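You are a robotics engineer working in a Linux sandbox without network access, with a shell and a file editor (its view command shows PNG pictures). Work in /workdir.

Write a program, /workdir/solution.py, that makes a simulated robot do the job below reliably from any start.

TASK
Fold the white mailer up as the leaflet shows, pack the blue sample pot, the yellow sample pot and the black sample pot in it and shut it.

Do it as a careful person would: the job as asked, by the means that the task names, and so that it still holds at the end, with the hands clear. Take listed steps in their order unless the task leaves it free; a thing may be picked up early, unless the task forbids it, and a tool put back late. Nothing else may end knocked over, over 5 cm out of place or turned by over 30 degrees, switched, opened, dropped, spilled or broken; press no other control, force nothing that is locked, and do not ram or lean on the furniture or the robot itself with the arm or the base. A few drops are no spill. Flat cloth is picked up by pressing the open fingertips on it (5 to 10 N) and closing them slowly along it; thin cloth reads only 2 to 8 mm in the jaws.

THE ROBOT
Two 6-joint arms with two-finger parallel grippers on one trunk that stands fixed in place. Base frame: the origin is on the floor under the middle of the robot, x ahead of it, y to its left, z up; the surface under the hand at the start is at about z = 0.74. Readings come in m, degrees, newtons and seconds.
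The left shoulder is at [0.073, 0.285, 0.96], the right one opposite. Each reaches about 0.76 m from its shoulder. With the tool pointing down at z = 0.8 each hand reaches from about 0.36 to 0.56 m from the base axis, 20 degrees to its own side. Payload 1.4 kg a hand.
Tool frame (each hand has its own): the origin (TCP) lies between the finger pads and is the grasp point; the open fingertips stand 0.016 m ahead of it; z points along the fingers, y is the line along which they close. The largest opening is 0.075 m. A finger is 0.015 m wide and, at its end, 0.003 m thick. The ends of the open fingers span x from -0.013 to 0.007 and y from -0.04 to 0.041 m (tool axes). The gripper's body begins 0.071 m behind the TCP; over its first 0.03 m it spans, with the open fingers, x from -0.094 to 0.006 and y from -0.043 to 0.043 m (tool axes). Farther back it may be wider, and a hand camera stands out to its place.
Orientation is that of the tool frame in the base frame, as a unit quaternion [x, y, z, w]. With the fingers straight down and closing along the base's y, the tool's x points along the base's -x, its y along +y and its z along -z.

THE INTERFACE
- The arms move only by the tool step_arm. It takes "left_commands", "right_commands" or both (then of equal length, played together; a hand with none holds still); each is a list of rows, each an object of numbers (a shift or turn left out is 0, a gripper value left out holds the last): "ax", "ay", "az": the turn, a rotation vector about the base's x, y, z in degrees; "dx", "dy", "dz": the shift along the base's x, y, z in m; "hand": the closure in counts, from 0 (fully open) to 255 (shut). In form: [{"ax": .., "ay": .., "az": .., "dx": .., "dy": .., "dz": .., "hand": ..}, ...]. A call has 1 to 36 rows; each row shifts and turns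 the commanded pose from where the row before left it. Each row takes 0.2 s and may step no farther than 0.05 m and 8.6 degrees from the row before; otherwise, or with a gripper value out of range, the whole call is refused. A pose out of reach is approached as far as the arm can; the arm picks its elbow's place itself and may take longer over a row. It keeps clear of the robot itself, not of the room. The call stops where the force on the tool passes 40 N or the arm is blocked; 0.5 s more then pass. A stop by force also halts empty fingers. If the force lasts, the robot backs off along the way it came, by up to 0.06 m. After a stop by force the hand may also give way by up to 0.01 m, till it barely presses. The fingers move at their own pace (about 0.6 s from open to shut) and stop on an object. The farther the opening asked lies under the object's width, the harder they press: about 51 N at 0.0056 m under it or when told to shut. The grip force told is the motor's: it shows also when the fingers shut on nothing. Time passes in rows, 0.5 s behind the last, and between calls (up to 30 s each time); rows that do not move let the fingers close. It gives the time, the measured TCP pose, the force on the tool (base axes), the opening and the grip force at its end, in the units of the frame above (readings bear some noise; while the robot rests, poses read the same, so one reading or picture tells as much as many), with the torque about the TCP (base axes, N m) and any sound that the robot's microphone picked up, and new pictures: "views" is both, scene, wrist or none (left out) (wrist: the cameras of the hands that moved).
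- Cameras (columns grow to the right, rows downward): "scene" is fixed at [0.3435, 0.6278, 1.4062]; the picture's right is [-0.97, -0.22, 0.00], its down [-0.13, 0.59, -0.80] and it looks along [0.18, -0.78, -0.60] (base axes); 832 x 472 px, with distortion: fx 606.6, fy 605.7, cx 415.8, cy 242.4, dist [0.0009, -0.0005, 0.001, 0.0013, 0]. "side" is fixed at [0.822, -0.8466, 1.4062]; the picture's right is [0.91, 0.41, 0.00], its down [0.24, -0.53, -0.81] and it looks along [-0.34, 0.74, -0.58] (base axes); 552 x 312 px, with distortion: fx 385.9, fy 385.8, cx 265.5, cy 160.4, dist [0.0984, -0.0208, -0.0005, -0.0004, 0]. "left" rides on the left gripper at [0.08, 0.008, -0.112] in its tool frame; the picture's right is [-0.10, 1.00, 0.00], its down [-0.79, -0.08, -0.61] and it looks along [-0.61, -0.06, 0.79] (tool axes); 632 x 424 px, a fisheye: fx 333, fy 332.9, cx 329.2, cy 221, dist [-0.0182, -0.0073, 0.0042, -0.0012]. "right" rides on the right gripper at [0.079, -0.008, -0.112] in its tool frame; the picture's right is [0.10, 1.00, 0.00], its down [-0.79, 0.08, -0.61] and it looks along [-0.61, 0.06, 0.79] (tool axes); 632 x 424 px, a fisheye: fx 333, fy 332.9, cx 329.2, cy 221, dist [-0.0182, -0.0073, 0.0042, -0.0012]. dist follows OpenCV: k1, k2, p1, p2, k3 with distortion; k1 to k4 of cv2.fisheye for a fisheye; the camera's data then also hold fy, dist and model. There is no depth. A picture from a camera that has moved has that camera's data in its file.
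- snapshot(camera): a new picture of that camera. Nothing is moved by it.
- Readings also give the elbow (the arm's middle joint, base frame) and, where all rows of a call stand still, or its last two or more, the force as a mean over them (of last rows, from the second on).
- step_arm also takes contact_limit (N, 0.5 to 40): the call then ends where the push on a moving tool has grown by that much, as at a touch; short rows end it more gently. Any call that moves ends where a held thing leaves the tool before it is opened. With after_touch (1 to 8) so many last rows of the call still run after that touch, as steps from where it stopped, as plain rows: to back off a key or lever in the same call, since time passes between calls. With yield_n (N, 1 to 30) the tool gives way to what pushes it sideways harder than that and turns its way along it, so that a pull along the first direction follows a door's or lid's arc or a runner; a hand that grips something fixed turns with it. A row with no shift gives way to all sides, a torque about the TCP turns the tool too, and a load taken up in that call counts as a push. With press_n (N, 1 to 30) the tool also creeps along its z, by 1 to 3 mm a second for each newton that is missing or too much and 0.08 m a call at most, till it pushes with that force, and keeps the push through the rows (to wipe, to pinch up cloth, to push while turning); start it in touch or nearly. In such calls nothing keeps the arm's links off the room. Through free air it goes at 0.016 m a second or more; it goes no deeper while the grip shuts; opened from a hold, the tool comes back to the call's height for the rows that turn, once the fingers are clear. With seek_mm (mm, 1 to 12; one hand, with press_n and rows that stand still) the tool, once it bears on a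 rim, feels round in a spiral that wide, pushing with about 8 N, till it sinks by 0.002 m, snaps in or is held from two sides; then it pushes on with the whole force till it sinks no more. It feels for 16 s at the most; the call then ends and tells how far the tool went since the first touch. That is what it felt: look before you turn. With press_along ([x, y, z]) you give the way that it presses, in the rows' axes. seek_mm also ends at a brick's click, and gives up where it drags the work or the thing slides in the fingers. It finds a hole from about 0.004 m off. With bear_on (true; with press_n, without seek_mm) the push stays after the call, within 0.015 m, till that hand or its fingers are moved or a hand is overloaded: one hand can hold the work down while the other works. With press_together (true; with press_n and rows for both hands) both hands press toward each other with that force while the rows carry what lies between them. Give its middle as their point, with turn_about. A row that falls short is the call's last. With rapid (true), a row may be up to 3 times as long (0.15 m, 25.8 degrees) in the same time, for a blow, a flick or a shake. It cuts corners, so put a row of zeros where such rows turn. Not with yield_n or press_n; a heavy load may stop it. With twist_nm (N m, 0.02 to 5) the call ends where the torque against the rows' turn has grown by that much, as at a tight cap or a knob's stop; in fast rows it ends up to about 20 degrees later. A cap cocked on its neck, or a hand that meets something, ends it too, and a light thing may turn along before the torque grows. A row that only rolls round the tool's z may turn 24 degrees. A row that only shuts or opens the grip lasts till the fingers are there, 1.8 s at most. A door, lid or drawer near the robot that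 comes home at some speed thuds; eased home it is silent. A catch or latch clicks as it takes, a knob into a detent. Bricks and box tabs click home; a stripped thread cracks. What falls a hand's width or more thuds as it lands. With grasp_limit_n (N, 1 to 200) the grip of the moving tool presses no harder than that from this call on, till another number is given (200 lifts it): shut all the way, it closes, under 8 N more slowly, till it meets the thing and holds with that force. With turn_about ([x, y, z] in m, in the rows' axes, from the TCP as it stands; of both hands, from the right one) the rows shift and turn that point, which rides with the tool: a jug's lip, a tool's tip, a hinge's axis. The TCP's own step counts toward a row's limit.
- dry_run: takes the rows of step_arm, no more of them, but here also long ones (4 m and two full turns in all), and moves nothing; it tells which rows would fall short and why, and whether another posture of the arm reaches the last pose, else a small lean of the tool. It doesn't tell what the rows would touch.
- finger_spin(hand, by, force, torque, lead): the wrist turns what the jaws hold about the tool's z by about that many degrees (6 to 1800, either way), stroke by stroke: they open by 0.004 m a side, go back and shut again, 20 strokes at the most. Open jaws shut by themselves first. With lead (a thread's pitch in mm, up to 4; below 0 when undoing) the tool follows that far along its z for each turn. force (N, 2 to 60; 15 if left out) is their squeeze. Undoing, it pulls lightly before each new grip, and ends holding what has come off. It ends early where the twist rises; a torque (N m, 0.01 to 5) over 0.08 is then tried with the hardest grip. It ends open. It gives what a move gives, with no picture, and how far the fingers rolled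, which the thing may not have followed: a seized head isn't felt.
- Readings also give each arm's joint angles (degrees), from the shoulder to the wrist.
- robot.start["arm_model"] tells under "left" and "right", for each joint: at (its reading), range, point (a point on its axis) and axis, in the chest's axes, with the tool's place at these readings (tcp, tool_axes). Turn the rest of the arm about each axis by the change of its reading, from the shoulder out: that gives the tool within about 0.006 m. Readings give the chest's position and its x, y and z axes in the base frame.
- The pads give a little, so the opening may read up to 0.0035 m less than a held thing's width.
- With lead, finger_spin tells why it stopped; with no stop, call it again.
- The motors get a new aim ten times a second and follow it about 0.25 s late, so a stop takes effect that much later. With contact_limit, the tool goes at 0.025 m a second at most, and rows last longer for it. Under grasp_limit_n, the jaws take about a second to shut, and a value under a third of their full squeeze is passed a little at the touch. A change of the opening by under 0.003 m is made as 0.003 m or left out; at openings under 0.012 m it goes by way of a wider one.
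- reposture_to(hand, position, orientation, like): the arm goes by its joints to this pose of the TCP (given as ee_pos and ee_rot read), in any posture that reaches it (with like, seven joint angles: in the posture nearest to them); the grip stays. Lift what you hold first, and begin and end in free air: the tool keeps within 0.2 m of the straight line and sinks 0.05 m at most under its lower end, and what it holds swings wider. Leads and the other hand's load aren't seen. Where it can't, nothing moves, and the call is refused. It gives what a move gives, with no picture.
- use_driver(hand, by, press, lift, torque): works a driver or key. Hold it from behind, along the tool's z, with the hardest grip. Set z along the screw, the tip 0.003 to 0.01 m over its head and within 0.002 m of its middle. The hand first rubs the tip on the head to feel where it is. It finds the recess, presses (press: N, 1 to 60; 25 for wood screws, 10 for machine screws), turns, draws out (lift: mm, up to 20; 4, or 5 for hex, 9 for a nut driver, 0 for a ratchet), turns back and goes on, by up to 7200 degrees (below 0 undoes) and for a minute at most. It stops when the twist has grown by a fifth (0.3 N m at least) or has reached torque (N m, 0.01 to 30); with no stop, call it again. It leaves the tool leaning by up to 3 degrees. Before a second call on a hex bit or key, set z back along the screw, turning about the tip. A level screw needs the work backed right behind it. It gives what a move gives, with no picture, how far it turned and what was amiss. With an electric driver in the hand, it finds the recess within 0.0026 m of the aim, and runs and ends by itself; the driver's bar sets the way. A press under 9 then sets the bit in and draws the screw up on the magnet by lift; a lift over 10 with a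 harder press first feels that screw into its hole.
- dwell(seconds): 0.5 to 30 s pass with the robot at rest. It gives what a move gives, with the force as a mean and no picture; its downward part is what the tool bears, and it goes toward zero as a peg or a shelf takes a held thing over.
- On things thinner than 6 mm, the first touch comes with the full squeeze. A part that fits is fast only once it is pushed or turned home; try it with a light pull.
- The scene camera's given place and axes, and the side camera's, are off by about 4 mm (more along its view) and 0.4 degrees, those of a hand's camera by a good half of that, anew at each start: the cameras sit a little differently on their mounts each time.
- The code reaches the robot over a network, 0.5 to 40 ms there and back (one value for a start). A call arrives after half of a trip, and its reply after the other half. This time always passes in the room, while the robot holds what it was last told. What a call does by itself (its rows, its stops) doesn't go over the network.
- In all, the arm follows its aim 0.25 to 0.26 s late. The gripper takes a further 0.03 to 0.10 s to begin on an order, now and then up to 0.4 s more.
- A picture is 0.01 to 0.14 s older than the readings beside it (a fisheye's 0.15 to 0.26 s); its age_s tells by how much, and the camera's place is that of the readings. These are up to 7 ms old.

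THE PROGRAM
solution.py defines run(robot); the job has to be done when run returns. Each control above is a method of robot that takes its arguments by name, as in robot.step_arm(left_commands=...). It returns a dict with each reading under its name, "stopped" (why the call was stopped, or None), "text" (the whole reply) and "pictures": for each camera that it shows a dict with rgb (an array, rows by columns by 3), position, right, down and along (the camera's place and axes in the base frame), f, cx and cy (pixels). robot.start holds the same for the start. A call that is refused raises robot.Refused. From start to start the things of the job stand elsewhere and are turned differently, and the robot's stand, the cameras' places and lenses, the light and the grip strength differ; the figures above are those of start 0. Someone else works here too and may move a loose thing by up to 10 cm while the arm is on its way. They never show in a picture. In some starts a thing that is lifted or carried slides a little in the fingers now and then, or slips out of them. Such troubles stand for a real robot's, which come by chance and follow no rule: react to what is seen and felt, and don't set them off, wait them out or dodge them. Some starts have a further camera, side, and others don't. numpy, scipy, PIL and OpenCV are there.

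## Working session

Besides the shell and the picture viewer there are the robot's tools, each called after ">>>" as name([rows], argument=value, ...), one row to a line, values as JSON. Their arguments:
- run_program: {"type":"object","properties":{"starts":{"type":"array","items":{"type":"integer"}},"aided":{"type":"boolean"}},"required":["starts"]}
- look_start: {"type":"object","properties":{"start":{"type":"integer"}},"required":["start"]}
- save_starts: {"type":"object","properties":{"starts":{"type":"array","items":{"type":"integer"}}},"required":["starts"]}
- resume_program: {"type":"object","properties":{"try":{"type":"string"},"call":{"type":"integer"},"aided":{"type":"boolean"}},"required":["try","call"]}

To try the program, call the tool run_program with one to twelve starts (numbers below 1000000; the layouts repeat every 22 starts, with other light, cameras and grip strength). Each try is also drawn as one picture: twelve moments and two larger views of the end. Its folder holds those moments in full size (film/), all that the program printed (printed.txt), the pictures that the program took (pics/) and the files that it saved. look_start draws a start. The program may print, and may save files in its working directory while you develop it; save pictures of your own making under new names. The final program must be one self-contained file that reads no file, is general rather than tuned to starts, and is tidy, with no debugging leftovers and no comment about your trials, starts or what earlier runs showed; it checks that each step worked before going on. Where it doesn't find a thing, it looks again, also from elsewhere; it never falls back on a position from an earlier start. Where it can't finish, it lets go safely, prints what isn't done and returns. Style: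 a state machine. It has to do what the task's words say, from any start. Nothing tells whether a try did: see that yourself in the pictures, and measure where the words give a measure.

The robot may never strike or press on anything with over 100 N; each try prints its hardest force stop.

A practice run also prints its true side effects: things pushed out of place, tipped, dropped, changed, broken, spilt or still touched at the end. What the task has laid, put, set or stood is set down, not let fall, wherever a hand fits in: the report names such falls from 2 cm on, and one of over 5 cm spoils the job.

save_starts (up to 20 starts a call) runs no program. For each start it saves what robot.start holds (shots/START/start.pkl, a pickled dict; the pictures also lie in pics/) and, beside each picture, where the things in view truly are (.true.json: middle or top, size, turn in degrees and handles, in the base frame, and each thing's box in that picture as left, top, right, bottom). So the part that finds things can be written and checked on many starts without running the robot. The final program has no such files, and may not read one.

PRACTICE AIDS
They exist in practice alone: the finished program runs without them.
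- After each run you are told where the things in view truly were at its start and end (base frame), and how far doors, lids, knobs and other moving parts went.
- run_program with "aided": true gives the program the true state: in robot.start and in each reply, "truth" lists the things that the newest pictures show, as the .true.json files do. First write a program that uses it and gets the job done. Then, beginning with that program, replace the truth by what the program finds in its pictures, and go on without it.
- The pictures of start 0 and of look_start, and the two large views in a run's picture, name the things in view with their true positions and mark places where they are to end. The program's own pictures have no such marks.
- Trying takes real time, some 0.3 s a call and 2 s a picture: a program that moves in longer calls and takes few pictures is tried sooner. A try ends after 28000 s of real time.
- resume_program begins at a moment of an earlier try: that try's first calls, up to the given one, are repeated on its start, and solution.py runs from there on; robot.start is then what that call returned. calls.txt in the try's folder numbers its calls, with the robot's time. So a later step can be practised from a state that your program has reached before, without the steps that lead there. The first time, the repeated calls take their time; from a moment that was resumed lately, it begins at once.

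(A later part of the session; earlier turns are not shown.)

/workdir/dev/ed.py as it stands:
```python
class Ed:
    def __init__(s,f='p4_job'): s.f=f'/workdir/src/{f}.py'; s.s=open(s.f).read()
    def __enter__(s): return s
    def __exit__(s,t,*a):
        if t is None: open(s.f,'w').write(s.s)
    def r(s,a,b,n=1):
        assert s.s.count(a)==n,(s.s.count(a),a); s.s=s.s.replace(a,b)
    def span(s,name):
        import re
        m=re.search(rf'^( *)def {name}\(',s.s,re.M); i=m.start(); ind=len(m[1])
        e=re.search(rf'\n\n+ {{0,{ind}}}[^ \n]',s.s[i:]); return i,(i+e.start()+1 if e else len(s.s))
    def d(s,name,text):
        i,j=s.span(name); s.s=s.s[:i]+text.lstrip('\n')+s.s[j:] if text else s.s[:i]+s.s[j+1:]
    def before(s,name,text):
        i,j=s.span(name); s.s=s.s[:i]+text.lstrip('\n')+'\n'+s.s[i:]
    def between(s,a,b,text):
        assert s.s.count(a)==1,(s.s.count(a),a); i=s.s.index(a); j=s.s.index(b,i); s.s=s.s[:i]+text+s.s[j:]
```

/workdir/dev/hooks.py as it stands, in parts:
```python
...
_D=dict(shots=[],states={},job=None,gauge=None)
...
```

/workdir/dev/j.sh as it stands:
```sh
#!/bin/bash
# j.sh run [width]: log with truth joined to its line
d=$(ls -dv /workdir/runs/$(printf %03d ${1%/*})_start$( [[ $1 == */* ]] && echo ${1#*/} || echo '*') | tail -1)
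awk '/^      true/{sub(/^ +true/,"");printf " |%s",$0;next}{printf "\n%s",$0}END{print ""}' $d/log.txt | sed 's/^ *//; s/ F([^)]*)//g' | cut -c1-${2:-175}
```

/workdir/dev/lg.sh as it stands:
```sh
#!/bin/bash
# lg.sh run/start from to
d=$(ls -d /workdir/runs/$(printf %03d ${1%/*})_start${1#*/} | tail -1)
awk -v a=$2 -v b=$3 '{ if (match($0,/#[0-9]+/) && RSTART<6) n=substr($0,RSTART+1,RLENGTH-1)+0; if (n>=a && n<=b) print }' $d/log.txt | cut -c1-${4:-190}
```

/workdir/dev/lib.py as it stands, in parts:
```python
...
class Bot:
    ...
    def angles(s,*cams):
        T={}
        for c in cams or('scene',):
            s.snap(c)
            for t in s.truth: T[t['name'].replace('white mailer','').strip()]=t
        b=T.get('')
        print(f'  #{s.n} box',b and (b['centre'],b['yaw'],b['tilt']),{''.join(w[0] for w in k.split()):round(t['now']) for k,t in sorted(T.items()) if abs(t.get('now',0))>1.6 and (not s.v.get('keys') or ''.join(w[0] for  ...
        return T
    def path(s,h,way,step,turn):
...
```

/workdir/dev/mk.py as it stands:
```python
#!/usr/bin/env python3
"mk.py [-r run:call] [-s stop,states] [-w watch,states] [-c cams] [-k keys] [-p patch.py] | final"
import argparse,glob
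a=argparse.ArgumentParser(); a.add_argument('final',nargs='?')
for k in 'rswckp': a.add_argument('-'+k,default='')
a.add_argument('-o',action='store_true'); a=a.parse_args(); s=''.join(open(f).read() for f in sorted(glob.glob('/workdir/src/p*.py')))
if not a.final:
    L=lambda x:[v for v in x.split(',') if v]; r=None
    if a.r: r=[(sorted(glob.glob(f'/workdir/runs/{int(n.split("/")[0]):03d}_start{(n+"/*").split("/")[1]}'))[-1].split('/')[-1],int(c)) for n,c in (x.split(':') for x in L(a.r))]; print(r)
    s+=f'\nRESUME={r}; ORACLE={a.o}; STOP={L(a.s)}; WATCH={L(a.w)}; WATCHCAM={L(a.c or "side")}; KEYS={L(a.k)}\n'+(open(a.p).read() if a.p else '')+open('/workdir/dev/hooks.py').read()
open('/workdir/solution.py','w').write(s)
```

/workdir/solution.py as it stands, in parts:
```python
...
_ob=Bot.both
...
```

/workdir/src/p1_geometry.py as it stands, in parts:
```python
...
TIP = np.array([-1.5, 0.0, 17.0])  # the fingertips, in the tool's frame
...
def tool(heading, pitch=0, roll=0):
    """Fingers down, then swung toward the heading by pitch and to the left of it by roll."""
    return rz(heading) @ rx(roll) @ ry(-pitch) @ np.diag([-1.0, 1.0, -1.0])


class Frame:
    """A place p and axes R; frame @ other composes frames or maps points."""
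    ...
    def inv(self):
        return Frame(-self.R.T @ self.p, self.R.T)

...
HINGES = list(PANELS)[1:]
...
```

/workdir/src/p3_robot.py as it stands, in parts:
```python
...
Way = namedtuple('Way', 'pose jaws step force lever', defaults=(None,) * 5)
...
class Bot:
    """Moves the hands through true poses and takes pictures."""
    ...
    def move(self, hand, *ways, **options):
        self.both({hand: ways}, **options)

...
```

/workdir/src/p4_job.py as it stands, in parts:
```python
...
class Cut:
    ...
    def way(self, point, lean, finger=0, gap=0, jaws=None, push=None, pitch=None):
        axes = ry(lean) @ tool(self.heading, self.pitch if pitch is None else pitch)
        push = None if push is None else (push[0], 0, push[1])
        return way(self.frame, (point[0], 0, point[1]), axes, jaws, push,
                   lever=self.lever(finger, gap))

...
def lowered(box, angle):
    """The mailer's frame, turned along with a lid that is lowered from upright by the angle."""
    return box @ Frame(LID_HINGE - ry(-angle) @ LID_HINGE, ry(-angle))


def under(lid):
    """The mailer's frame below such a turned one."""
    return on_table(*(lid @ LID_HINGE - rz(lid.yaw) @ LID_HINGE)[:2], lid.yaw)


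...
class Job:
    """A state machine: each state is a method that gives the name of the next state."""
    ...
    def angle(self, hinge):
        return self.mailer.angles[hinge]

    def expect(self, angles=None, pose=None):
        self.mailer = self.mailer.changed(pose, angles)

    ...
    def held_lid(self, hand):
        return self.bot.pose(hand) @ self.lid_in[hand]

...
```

```bash
cd /workdir; cat > /tmp/e.py <<'E'
import sys; sys.path.insert(0,'/workdir/dev')
from ed import Ed
with Ed('p4_job') as e:
    e.r("self.holding, self.rolled = set(), set()","self.holding, self.rolled, self.fast = set(), set(), set()")
    e.r("slack = {name: 4.0 for name in HINGES if abs(mailer.angles[name]) > 5}",
        "slack = {name: 4.0 for name in set(HINGES) - self.fast if abs(mailer.angles[name]) > 5}")
    e.between("        self.expect({hand + name: 90 for name in (' outer wall'","        self.latched.append(hand)",
"""        angles = {hand + ' outer wall': 90, hand + ' wall top': 85, hand + ' inner wall': 95,
                  hand + ' front ear': 90, hand + ' back ear': 90,
                  'front wall': 90, 'back wall': 90}
        self.expect(angles)
        self.fast |= angles.keys()
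""")
    e.before('leave_lid','''
    def swing_lid(self, box, angle):
        """Turns the lid that the right hand holds about its hinge."""
        grip = self.lid_in['right'].inv()
        self.bot.move('right', *[Way(lowered(box, shut) @ grip)
                                 for shut in np.linspace(self.angle('lid'), angle, 7)[1:]], turn=4)
        self.expect({'lid': angle}, box)
''')
    e.r("""        self.expect({'left wing': 103}, under(self.held_lid('right')))
""","""        self.swing_lid(under(self.held_lid('right')), 0)
        self.expect({'left wing': 103})
""")
    e.r("""        self.bot.move('right', *[Way(lowered(box, shut) @ grip)
                                 for shut in np.linspace(self.angle('lid'), 58, 8)[1:]], turn=4)
        self.expect({'lid': 58}, box)
""","""        self.swing_lid(box, 58)
        self.expect({'tuck flap': 45})
""")
    e.r("""        if self.angle('lid') < 66:
            return 'take_lid'
""","""        if self.angle('lid') < 66:
            self.expect({'tuck flap': 55})
            return 'take_lid'
""")
with Ed('../dev/hooks') as e:
    e.r("job.bot.robot=spy\n","job.bot.robot=spy; job.__dict__.setdefault('fast',set())\n")
E
python3 /tmp/e.py
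cat > dev/pa.py <<'E'
# inject: the tuck flap is let go too early, once, so that it lands outside the front wall
_ot=Job.tuck_in
def _tuck(s):
    if _D.get('k') or not s.holding: return _ot(s)
    _D['k']=1; _ob=Bot.both; n=[0]
    def both(b,ways,**k):
        if len(ways)==2:
            n[0]+=1
            if n[0]>=3:
                if n[0]==3: _ob(b,{'left':[way(s.box,(-130,-35,130),tool(0,40))]})
                ways={'right':[w._replace(force=None) for w in ways['right']]}
                _ob(b,ways,**k); 
                if n[0]==5: raise StopIteration
                return
        _ob(b,ways,**k)
    Bot.both=both; op=Bot.pose
    Bot.pose=lambda b,h:op(b,h) if h=='right' or n[0]<3 else Frame(s.held_lid('right')@(35,-35,165)-TIP)
    try: _ot(s)
    except (StopIteration,Setback) as x: print('inj',x)
    Bot.both=_ob; Bot.pose=op
    s.expect({'lid': 69, 'tuck flap': 103}, under(s.held_lid('right')))
    return 'shut_lid'
Job.tuck_in=_tuck
E
python3 dev/mk.py -r 86/1:400 -w shut_lid -c scene -k l,lW,rW,tf -p dev/pa.py
```

```text
[('086_start1', 400)]
```

>>> resume_program(try="086_start1", call=400, aided=true)

```text
start 1: the program ran to its end; ended at 1093 s after 195 calls; force stops 0; side effects: none; picture: runs/090_start1/film.png
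truly, at the start (base frame, m): white mailer middle [0.452, 0.123, 0.741], turned -71.0 degrees; blue sample pot middle [0.558, 0.372, 0.752], turned -11.0 degrees; white mailer inside top [0.456, 0.125, 0.743], turned -71.0 degrees; yellow sample pot middle [0.564, -0.135, 0.752], turned 113.0 degrees; black sample pot middle [0.472, -0.194, 0.752], turned -176.0 degrees; white mailer left front ear middle [0.326, 0.203, 0.741], turned to -0.0 degrees (shut 90.0, open 0.0); white mailer left wall top middle [0.399, 0.274, 0.741], turned to 0.0 degrees (shut 90.0, open 0.0); white mailer left outer wall middle [0.41, 0.241, 0.741], turned to 0.0 degrees (shut 90.0, open 0.0); white mailer left inner wall middle [0.387, 0.306, 0.741], turned to 0.0 degrees (shut 90.0, open 0.0); white mailer front wall middle [0.365, 0.092, 0.741], turned to 0.0 degrees (shut 90.0, open 0.0); white mailer left back ear middle [0.499, 0.264, 0.741], turned to 0.0 degrees (shut 90.0, open 0.0); white mailer back wall middle [0.54, 0.154, 0.741], turned to -0.0 degrees (shut 90.0, open 0.0); white mailer right front ear middle [0.405, -0.018, 0.741], turned to -0.0 degrees (shut 90.0, open 0.0); white mailer left lid wing middle [0.592, 0.284, 0.741], turned to 0.0 degrees (shut 90.0, open 0.0); white mailer right outer wall middle [0.494, 0.005, 0.741], turned to 0.0 degrees (shut 90.0, open 0.0); white mailer lid middle [0.626, 0.185, 0.741], turned to -0.0 degrees (shut 90.0, open 0.0)
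truly, at the end (base frame, m): white mailer middle [0.454, 0.053, 0.741], turned -87.0 degrees; white mailer left wall top middle [0.45, 0.143, 0.805], turned to 82.1 degrees (shut 90.0, open 0.0); white mailer left outer wall middle [0.449, 0.147, 0.773], turned to 89.6 degrees (shut 90.0, open 0.0); white mailer left inner wall middle [0.45, 0.139, 0.774], turned to 97.2 degrees (shut 90.0, open 0.0); white mailer left lid wing middle [0.451, 0.13, 0.779], turned to 103.2 degrees (shut 90.0, open 0.0); white mailer front wall middle [0.392, 0.05, 0.773], turned to 89.3 degrees (shut 90.0, open 0.0); white mailer tuck flap middle [0.395, 0.05, 0.772], turned to 88.4 degrees (shut 90.0, open 0.0); white mailer lid middle [0.454, 0.053, 0.802], turned to 91.2 degrees (shut 90.0, open 0.0); white mailer right wall top middle [0.458, -0.037, 0.805], turned to 80.9 degrees (shut 90.0, open 0.0); white mailer right outer wall middle [0.458, -0.04, 0.773], turned to 89.6 degrees (shut 90.0, open 0.0); white mailer right inner wall middle [0.458, -0.033, 0.775], turned to 98.4 degrees (shut 90.0, open 0.0); white mailer right lid wing middle [0.458, -0.023, 0.779], turned to 103.3 degrees (shut 90.0, open 0.0); white mailer back wall middle [0.515, 0.056, 0.773], turned to 91.0 degrees (shut 90.0, open 0.0)
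truly, parts that move: white mailer left front ear turns from 90 (shut) to 0 (open) degrees: -0 at the start, -0 to 89.6 on the way, 89.5 at the end; white mailer left wall top turns from 90 (shut) to 0 (open) degrees: 0 at the start, 0 to 82.1 on the way, 82.1 at the end; white mailer left outer wall turns from 90 (shut) to 0 (open) degrees: 0 at the start, 0 to 89.6 on the way, 89.6 at the end; white mailer left inner wall turns from 90 (shut) to 0 (open) degrees: 0 at the start, 0 to 97.2 on the way, 97.2 at the end; white mailer front wall turns from 90 (shut) to 0 (open) degrees: 0 at the start, 0 to 91 on the way, 89.3 at the end; white mailer left back ear turns from 90 (shut) to 0 (open) degrees: 0 at the start, 0 to 0 on the way, 0 at the end; white mailer back wall turns from 90 (shut) to 0 (open) degrees: -0 at the start, -0 to 91.2 on the way, 91 at the end; white mailer right front ear turns from 90 (shut) to 0 (open) degrees: -0 at the start, -0 to -0 on the way, -0 at the end
DONE #595 t=1092 real=580 end
```

```bash
cd /workdir; dev/j.sh 90 150 | grep -E '==|look|MISF|\||^[a-zA-Z]' | head -60
```

```text
resume ('086_start1', 400) 0.1
#400 t=0 real=0 == fold_wings right
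#400 t=0 real=0 == take_lid right
#403 look (392 8 -4) moved(0 -0 -0) sup 0.84 err[0.3 0.6 0.5] bw 92/0 l -4/-1 lfe 90/0 lbe 90/0 lW -0/1 lwt 97/82 liw 81/97 rfe 90/0 rbe 90/0 rW 1/1 r
#407 t=708 real=11 == fold_wings right
#426 t=760 real=113 == check_wings right
#434 look (390 4 -6) moved(4 -0 -2) sup 0.78 err[0.3 2.6 0.3] lbe 90/0 lW 105/104 lwt 98/82 liw 84/97 rfe 90/0 rbe 90/0 rW 174/172 rwt 91/81 riw 85/98
#434 t=774 real=135 == tuck_in right
inj 
#444 t=795 real=166 == shut_lid right
#445 l(-28 2 103) o(0 15 -0.2) e(3 -1 7) w0.0 | [5.6 1.7 0.3] 0 l 68 tf 44 lW 103 rW 172
#447 r(-22 -147 94) o(93 51 -69.3) e(-6 2 -6) w35.7 | [4.4 0.9 0.2] 0 l 68 tf 44 lW 103 rW 103
#449 l(-35 3 67) o(-0 15 0.1) e(13 -11 25) w0.0 | [4.4 0.9 0.3] 0 l 87 tf 32 lW 103 rW 103
#452 l(-35 2 131) o(-0 14 0.5) e(1 2 -5) w0.0 | [4.4 0.9 0.2] 0 l 55 tf 34 lW 103 rW 103
#453 t=812 real=192 == check right
#457 look (436 56 12) moved(5 2 -0) sup 0.83 err[-0.3 -1.2  0.5] l 53/54 tf 81/34 lbe 90/0 lW 102/103 lwt 102/82 liw 86/97 rfe 90/0 rbe 90/0 rW 103/10
MISFIT tf 81/34 
#458 t=825 real=205 == take_lid right
#461 look (436 55 12) moved(-0 -1 -0) sup 0.85 err[ 0.  -0.4  0.5] l 53/54 tf 56/34 lbe 90/0 lW 102/103 lwt 102/82 liw 86/97 rfe 90/0 rbe 90/0 rW 103/
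MISFIT tf 56/34 
#469 t=844 real=227 == check_wings right
#477 look (436 45 7) moved(5 -11 -4) sup 0.76 err[0.3 4.2 0. ] tf 56/32 lbe 90/0 lW 106/103 lwt 102/82 liw 86/97 rfe 90/0 rbe 90/0 rW 173/172 rwt 93/8
MISFIT tf 56/32 
#477 t=862 real=258 == tuck_in right
#487 t=881 real=289 == shut_lid right
#488 l(-26 1 103) o(-0 15 -0.4) e(5 -1 8) w0.0 | [ 9.8 -1.7 -7.5] 3 l 68 tf 56 lW 103 rW 172
#490 r(-32 -148 98) o(94 49 -71.4) e(-8 1 -6) w35.7 | [ 3.8 -0.8 -6. ] 0 l 67 tf 56 lW 103 rW 103
#492 l(-34 3 67) o(0 15 0.2) e(15 -10 27) w0.0 | [ 3.8 -0.8 -6. ] 0 l 87 tf 42 lW 103 rW 103
#495 l(-35 3 131) o(0 15 0.4) e(1 2 -5) w0.0 | [ 2.8 -0.6 -5.9] 0 l 54 tf 44 lW 103 rW 103
#496 t=899 real=318 == check right
#500 look (456 48 3) moved(3 0 -6) sup 0.86 err[ 0.3 -0.7  0.3] l 52/54 tf 88/44 lbe 90/0 lW 101/103 lwt 103/82 liw 86/97 rfe 90/0 rbe 90/0 rW 103/103
MISFIT tf 88/44 
#501 t=912 real=332 == take_lid right
#504 look (455 48 3) moved(-0 -0 -0) sup 0.92 err[ 0.6 -0.7  0.4] l 53/54 lbe 90/0 lW 102/103 lwt 103/82 liw 85/97 rfe 90/0 rbe 90/0 rW 103/103 rwt 96
#516 t=934 real=358 == check_wings right
#524 look (452 41 -2) moved(5 -5 -3) sup 0.82 err[0.  3.1 0.4] lbe 90/0 lW 104/103 lwt 101/82 liw 87/97 rfe 90/0 rbe 90/0 rW 174/172 rwt 94/81 riw 83/
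#524 t=953 real=391 == tuck_in right
#534 t=972 real=424 == shut_lid right
#535 l(-26 -0 103) o(0 15 -0.4) e(5 -2 8) w0.0 | [13.1 -2.8 -5.9] 2 l 69 tf 58 lW 103 rW 172
#537 r(-28 -149 95) o(93 50 -70.7) e(-8 1 -7) w36.1 | [10.3 -1.3 -5.2] 0 l 69 tf 57 lW 103 rW 103
#539 l(-35 1 68) o(0 15 0.2) e(14 -12 27) w0.0 | [10.3 -1.3 -5.2] 0 l 87 tf 44 lW 103 rW 103
#542 l(-35 3 131) o(0 15 0.8) e(1 2 -5) w0.0 | [ 9.3 -1.2 -5.2] 0 l 54 tf 46 lW 103 rW 103
#543 t=990 real=450 == check right
#547 look (456 50 4) moved(9 -1 -6) sup 0.86 err[ 0.2 -0.6  0.4] l 52/54 tf 90/46 lbe 90/0 lW 102/103 lwt 102/82 liw 86/97 rfe 90/0 rbe 90/0 rW 102/10
MISFIT tf 90/46 
#548 t=1002 real=459 == take_lid right
#551 look (455 49 4) moved(-0 -1 -0) sup 0.91 err[0.7 0.6 0.6] l 53/54 lbe 90/0 lW 102/103 lwt 103/82 liw 85/97 rfe 90/0 rbe 90/0 rW 103/103 rwt 96/81
#563 t=1025 real=484 == check_wings right
#571 look (452 44 -1) moved(6 -3 -2) sup 0.80 err[-0.5  3.4  0.1] lbe 90/0 lW 104/103 lwt 101/82 liw 87/97 rfe 90/0 rbe 90/0 rW 174/172 rwt 95/81 riw 
#571 t=1043 real=511 == tuck_in right
#581 t=1062 real=547 == shut_lid right
#582 l(-29 2 101) o(-0 15 0.2) e(3 -0 6) w0.0 | [12.9 -0.8 -6.6] 0 l 70 tf 103 lW 103 rW 172
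#584 r(-26 -148 92) o(95 49 -71.2) e(-7 0 -7) w36.3 | [12.8 -1.8 -6.3] 0 l 71 tf 102 lW 103 rW 103
#586 l(-37 3 59) o(0 14 0.6) e(12 -10 18) w0.0 | [12.8 -1.8 -6.5] 0 l 91 tf 88 lW 103 rW 103
#589 l(-37 2 130) o(0 15 0.8) e(-0 1 -5) w0.0 | [12.8 -1.8 -6.5] 0 l 91 tf 88 lW 103 rW 103
#590 t=1080 real=572 == check right
#594 look (455 49 3) moved(13 -1 -7) sup 0.83 err[-0.3 -0.5  0.5] l 91/91 lbe 90/0 lW 84/103 lwt 103/82 liw 84/97 rfe 90/0 rbe 90/0 rW 99/103 row 103/
MISFIT lW 84/103 row 103/90 
DONE
```

```bash
cd /workdir; dev/lg.sh 90/1 477 487 170 | grep '^   #'; echo; dev/lg.sh 90/1 524 534 170| grep '^   #'; echo; dev/lg.sh 90/1 571 581 170| grep '^   #'
```

```text
   #478 l(-66 328 160) o(-8 15 -0.5) e(-1 2 0) F(-4 -2 -1) w74.6
   #479 r(57 -33 141) o(100 73 -6.7) e(-3 0 1) F(-3 -0 0) w6.6
   #480 r(-3 -37 102) o(104 66 -58.7) e(-5 0 1) F(0 -0 3) w6.6
   #481 l(-66 -33 147) o(0 9 0.3) e(-1 1 -3) F(3 -4 1) w0.0
   #482 l(-73 -30 124) o(0 14 0.6) e(0 1 2) F(1 -3 2) w0.0 r(-11 -41 103) o(100 66 -58.5) e(-5 0 0) F(0 -0 -1) w6.6
   #483 l(-63 -24 101) o(0 39 2.1) e(-15 8 -3) F(-5 1 2) w0.0 r(-12 -41 100) o(100 66 -59.0) e(12 -7 7) F(3 -2 0) w6.9
   #484 l(-50 -27 96) o(-0 49 1.8) e(-22 8 -8) F(-8 5 4) w0.0 r(-5 -46 100) o(98 65 -58.8) e(23 -13 10) F(5 -1 -1) w6.9
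   #485 l(-44 -29 90) o(-0 49 1.6) e(-25 6 -10) F(-9 3 4) w0.0 r(-3 -48 99) o(99 65 -58.9) e(25 -15 9) F(7 -2 -3) w7.1
   #486 l(-42 -29 68) o(-1 49 2.1) e(-24 8 -14) F(-8 1 2) w0.0 r(-2 -47 103) o(102 60 -73.2) e(31 -15 28) F(6 -2 6) w6.9
   #487 l(-73 -33 79) o(-0 50 -0.2) e(2 1 -3) F(1 -3 -1) w0.0 r(-3 -47 103) o(106 57 -74.7) e(8 -4 16) F(2 -2 3) w7.0

   #525 l(-133 313 160) o(1 15 -0.1) e(-1 -1 -0) F(-4 -2 -2) w75.0
   #526 r(49 -25 143) o(108 72 -6.6) e(-2 -0 2) F(-10 -0 1) w6.2
   #527 r(-13 -39 103) o(112 66 -59.1) e(-5 -1 0) F(2 -1 2) w6.0
   #528 l(-65 -34 148) o(0 9 0.6) e(1 1 -3) F(5 -6 1) w0.0
   #529 l(-73 -31 121) o(-0 14 1.0) e(0 1 -1) F(1 -1 1) w0.0 r(-12 -45 103) o(98 66 -58.7) e(-5 1 -0) F(-1 -1 0) w6.0
   #530 l(-62 -26 100) o(0 39 2.4) e(-15 6 -6) F(-3 -2 2) w0.0 r(-14 -45 102) o(98 67 -58.3) e(11 -6 8) F(3 -1 0) w6.2
   #531 l(-50 -34 99) o(-0 50 0.8) e(-20 1 -10) F(-6 -1 3) w0.0 r(-11 -46 101) o(98 66 -58.6) e(19 -9 10) F(4 -1 1) w6.2
   #532 l(-49 -38 96) o(-1 50 -0.0) e(-23 -2 -5) F(-9 1 6) w0.0 r(-10 -47 101) o(98 65 -58.6) e(20 -10 10) F(5 -0 1) w6.2
   #533 l(-50 -34 65) o(-1 50 0.8) e(-23 4 -11) F(-6 -4 1) w0.0 r(-6 -48 102) o(99 63 -71.7) e(28 -12 25) F(5 -2 5) w6.9
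   #534 l(-76 -34 79) o(0 49 0.3) e(-1 1 -3) F(1 -6 -2) w0.0 r(-9 -49 95) o(103 58 -72.4) e(3 -2 7) F(2 -1 2) w6.2

   #572 l(-127 313 161) o(0 15 -0.2) e(-1 -1 1) F(-1 -1 1) w75.0
   #573 r(49 -29 142) o(106 72 -6.2) e(-1 -0 1) F(-2 -0 1) w6.3
   #574 r(-13 -42 104) o(110 66 -59.1) e(-4 -1 1) F(0 -1 2) w6.2
   #575 l(-66 -34 147) o(-0 9 0.4) e(-0 1 -4) F(3 -4 1) w0.0
   #576 l(-76 -31 120) o(-0 14 1.2) e(-2 1 -2) F(2 -1 0) w0.0 r(-11 -46 104) o(97 66 -58.7) e(-4 0 1) F(1 -0 1) w6.2
   #577 l(-62 -26 99) o(-0 38 2.2) e(-18 6 -9) F(-3 -2 3) w0.0 r(-14 -45 103) o(97 67 -58.1) e(12 -7 10) F(7 -1 -3) w6.2
   #578 l(-47 -31 99) o(0 50 1.2) e(-22 4 -14) F(-5 0 1) w0.0 r(-11 -46 102) o(96 67 -58.1) e(19 -10 11) F(2 -1 4) w6.3
   #579 l(-46 -34 100) o(0 50 0.6) e(-22 2 -7) F(-7 2 2) w0.0 r(-10 -46 102) o(97 66 -58.1) e(19 -10 11) F(5 -1 1) w6.3
   #580 l(-46 -31 70) o(0 50 0.7) e(-18 6 -11) F(-4 1 0) w0.0 r(-13 -49 88) o(99 62 -70.0) e(22 -12 12) F(6 -1 3) w6.2
   #581 l(-75 -34 79) o(0 50 0.2) e(1 0 -3) F(2 -2 -2) w0.0 r(-13 -49 88) o(102 60 -71.3) e(-1 -2 0) F(1 -0 0) w6.2
```

```bash
cd /workdir; ls; ls src dev runs | head -120; wc -l src/*.py
```

```text
dev
pics
runs
shots
solution.py
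src
start0
dev:
__pycache__
avg_004_start2.npy
avg_004_start2.png
avg_004_start24.npy
avg_004_start24.png
box.py
cal.py
cal2.py
cal3.py
cal4.py
dry.py
ed.py
fake.py
fake2.py
fit.py
geo.py
hooks.py
j.sh
leaf.png
lg.sh
lib.py
lib_old.py
m1.png
m2.png
mk.py
mont.py
mv.py
ov.sh
pa.py
plan.py
plan2.py
plot.py
prim.py
reach.py
rect.png
rm.py
scan.py
shape.py
st.py
stiff.py
sv.py
t.py
t1.py
t2.py
t3.py
t4.py
tab.py
tl.py
tm.py
top.py
tv.py
tv2.py
tv3.py
v.py

runs:
003_start2
004_start2
004_start24
005_start2
006_start2
007_start2
008_start2
009_start2
010_start2
011_start2
012_start4
013_start4
014_start4
015_start4
016_start8
017_start4
018_start4
019_start4
020_start4
021_start4
022_start4
023_start4
024_start4
025_start4
026_start4
027_start4
028_start4
029_start4
030_start4
031_start4
032_start4
033_start4
034_start4
035_start4
036_start4
037_start4
038_start4
039_start4
040_start4
041_start4
042_start4
043_start4
044_start4
045_start4
046_start4
047_start4
048_start4
049_start4
050_start4
051_start4
052_start4
053_start4
054_start4
055_start4
056_start4
057_start4
058_start4
059_start4
060_start4
061_start4
062_start4
063_start4
064_start4
  249 src/p1_geometry.py
  264 src/p2_vision.py
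  313 src/p3_robot.py
  955 src/p4_job.py
 1781 total
```

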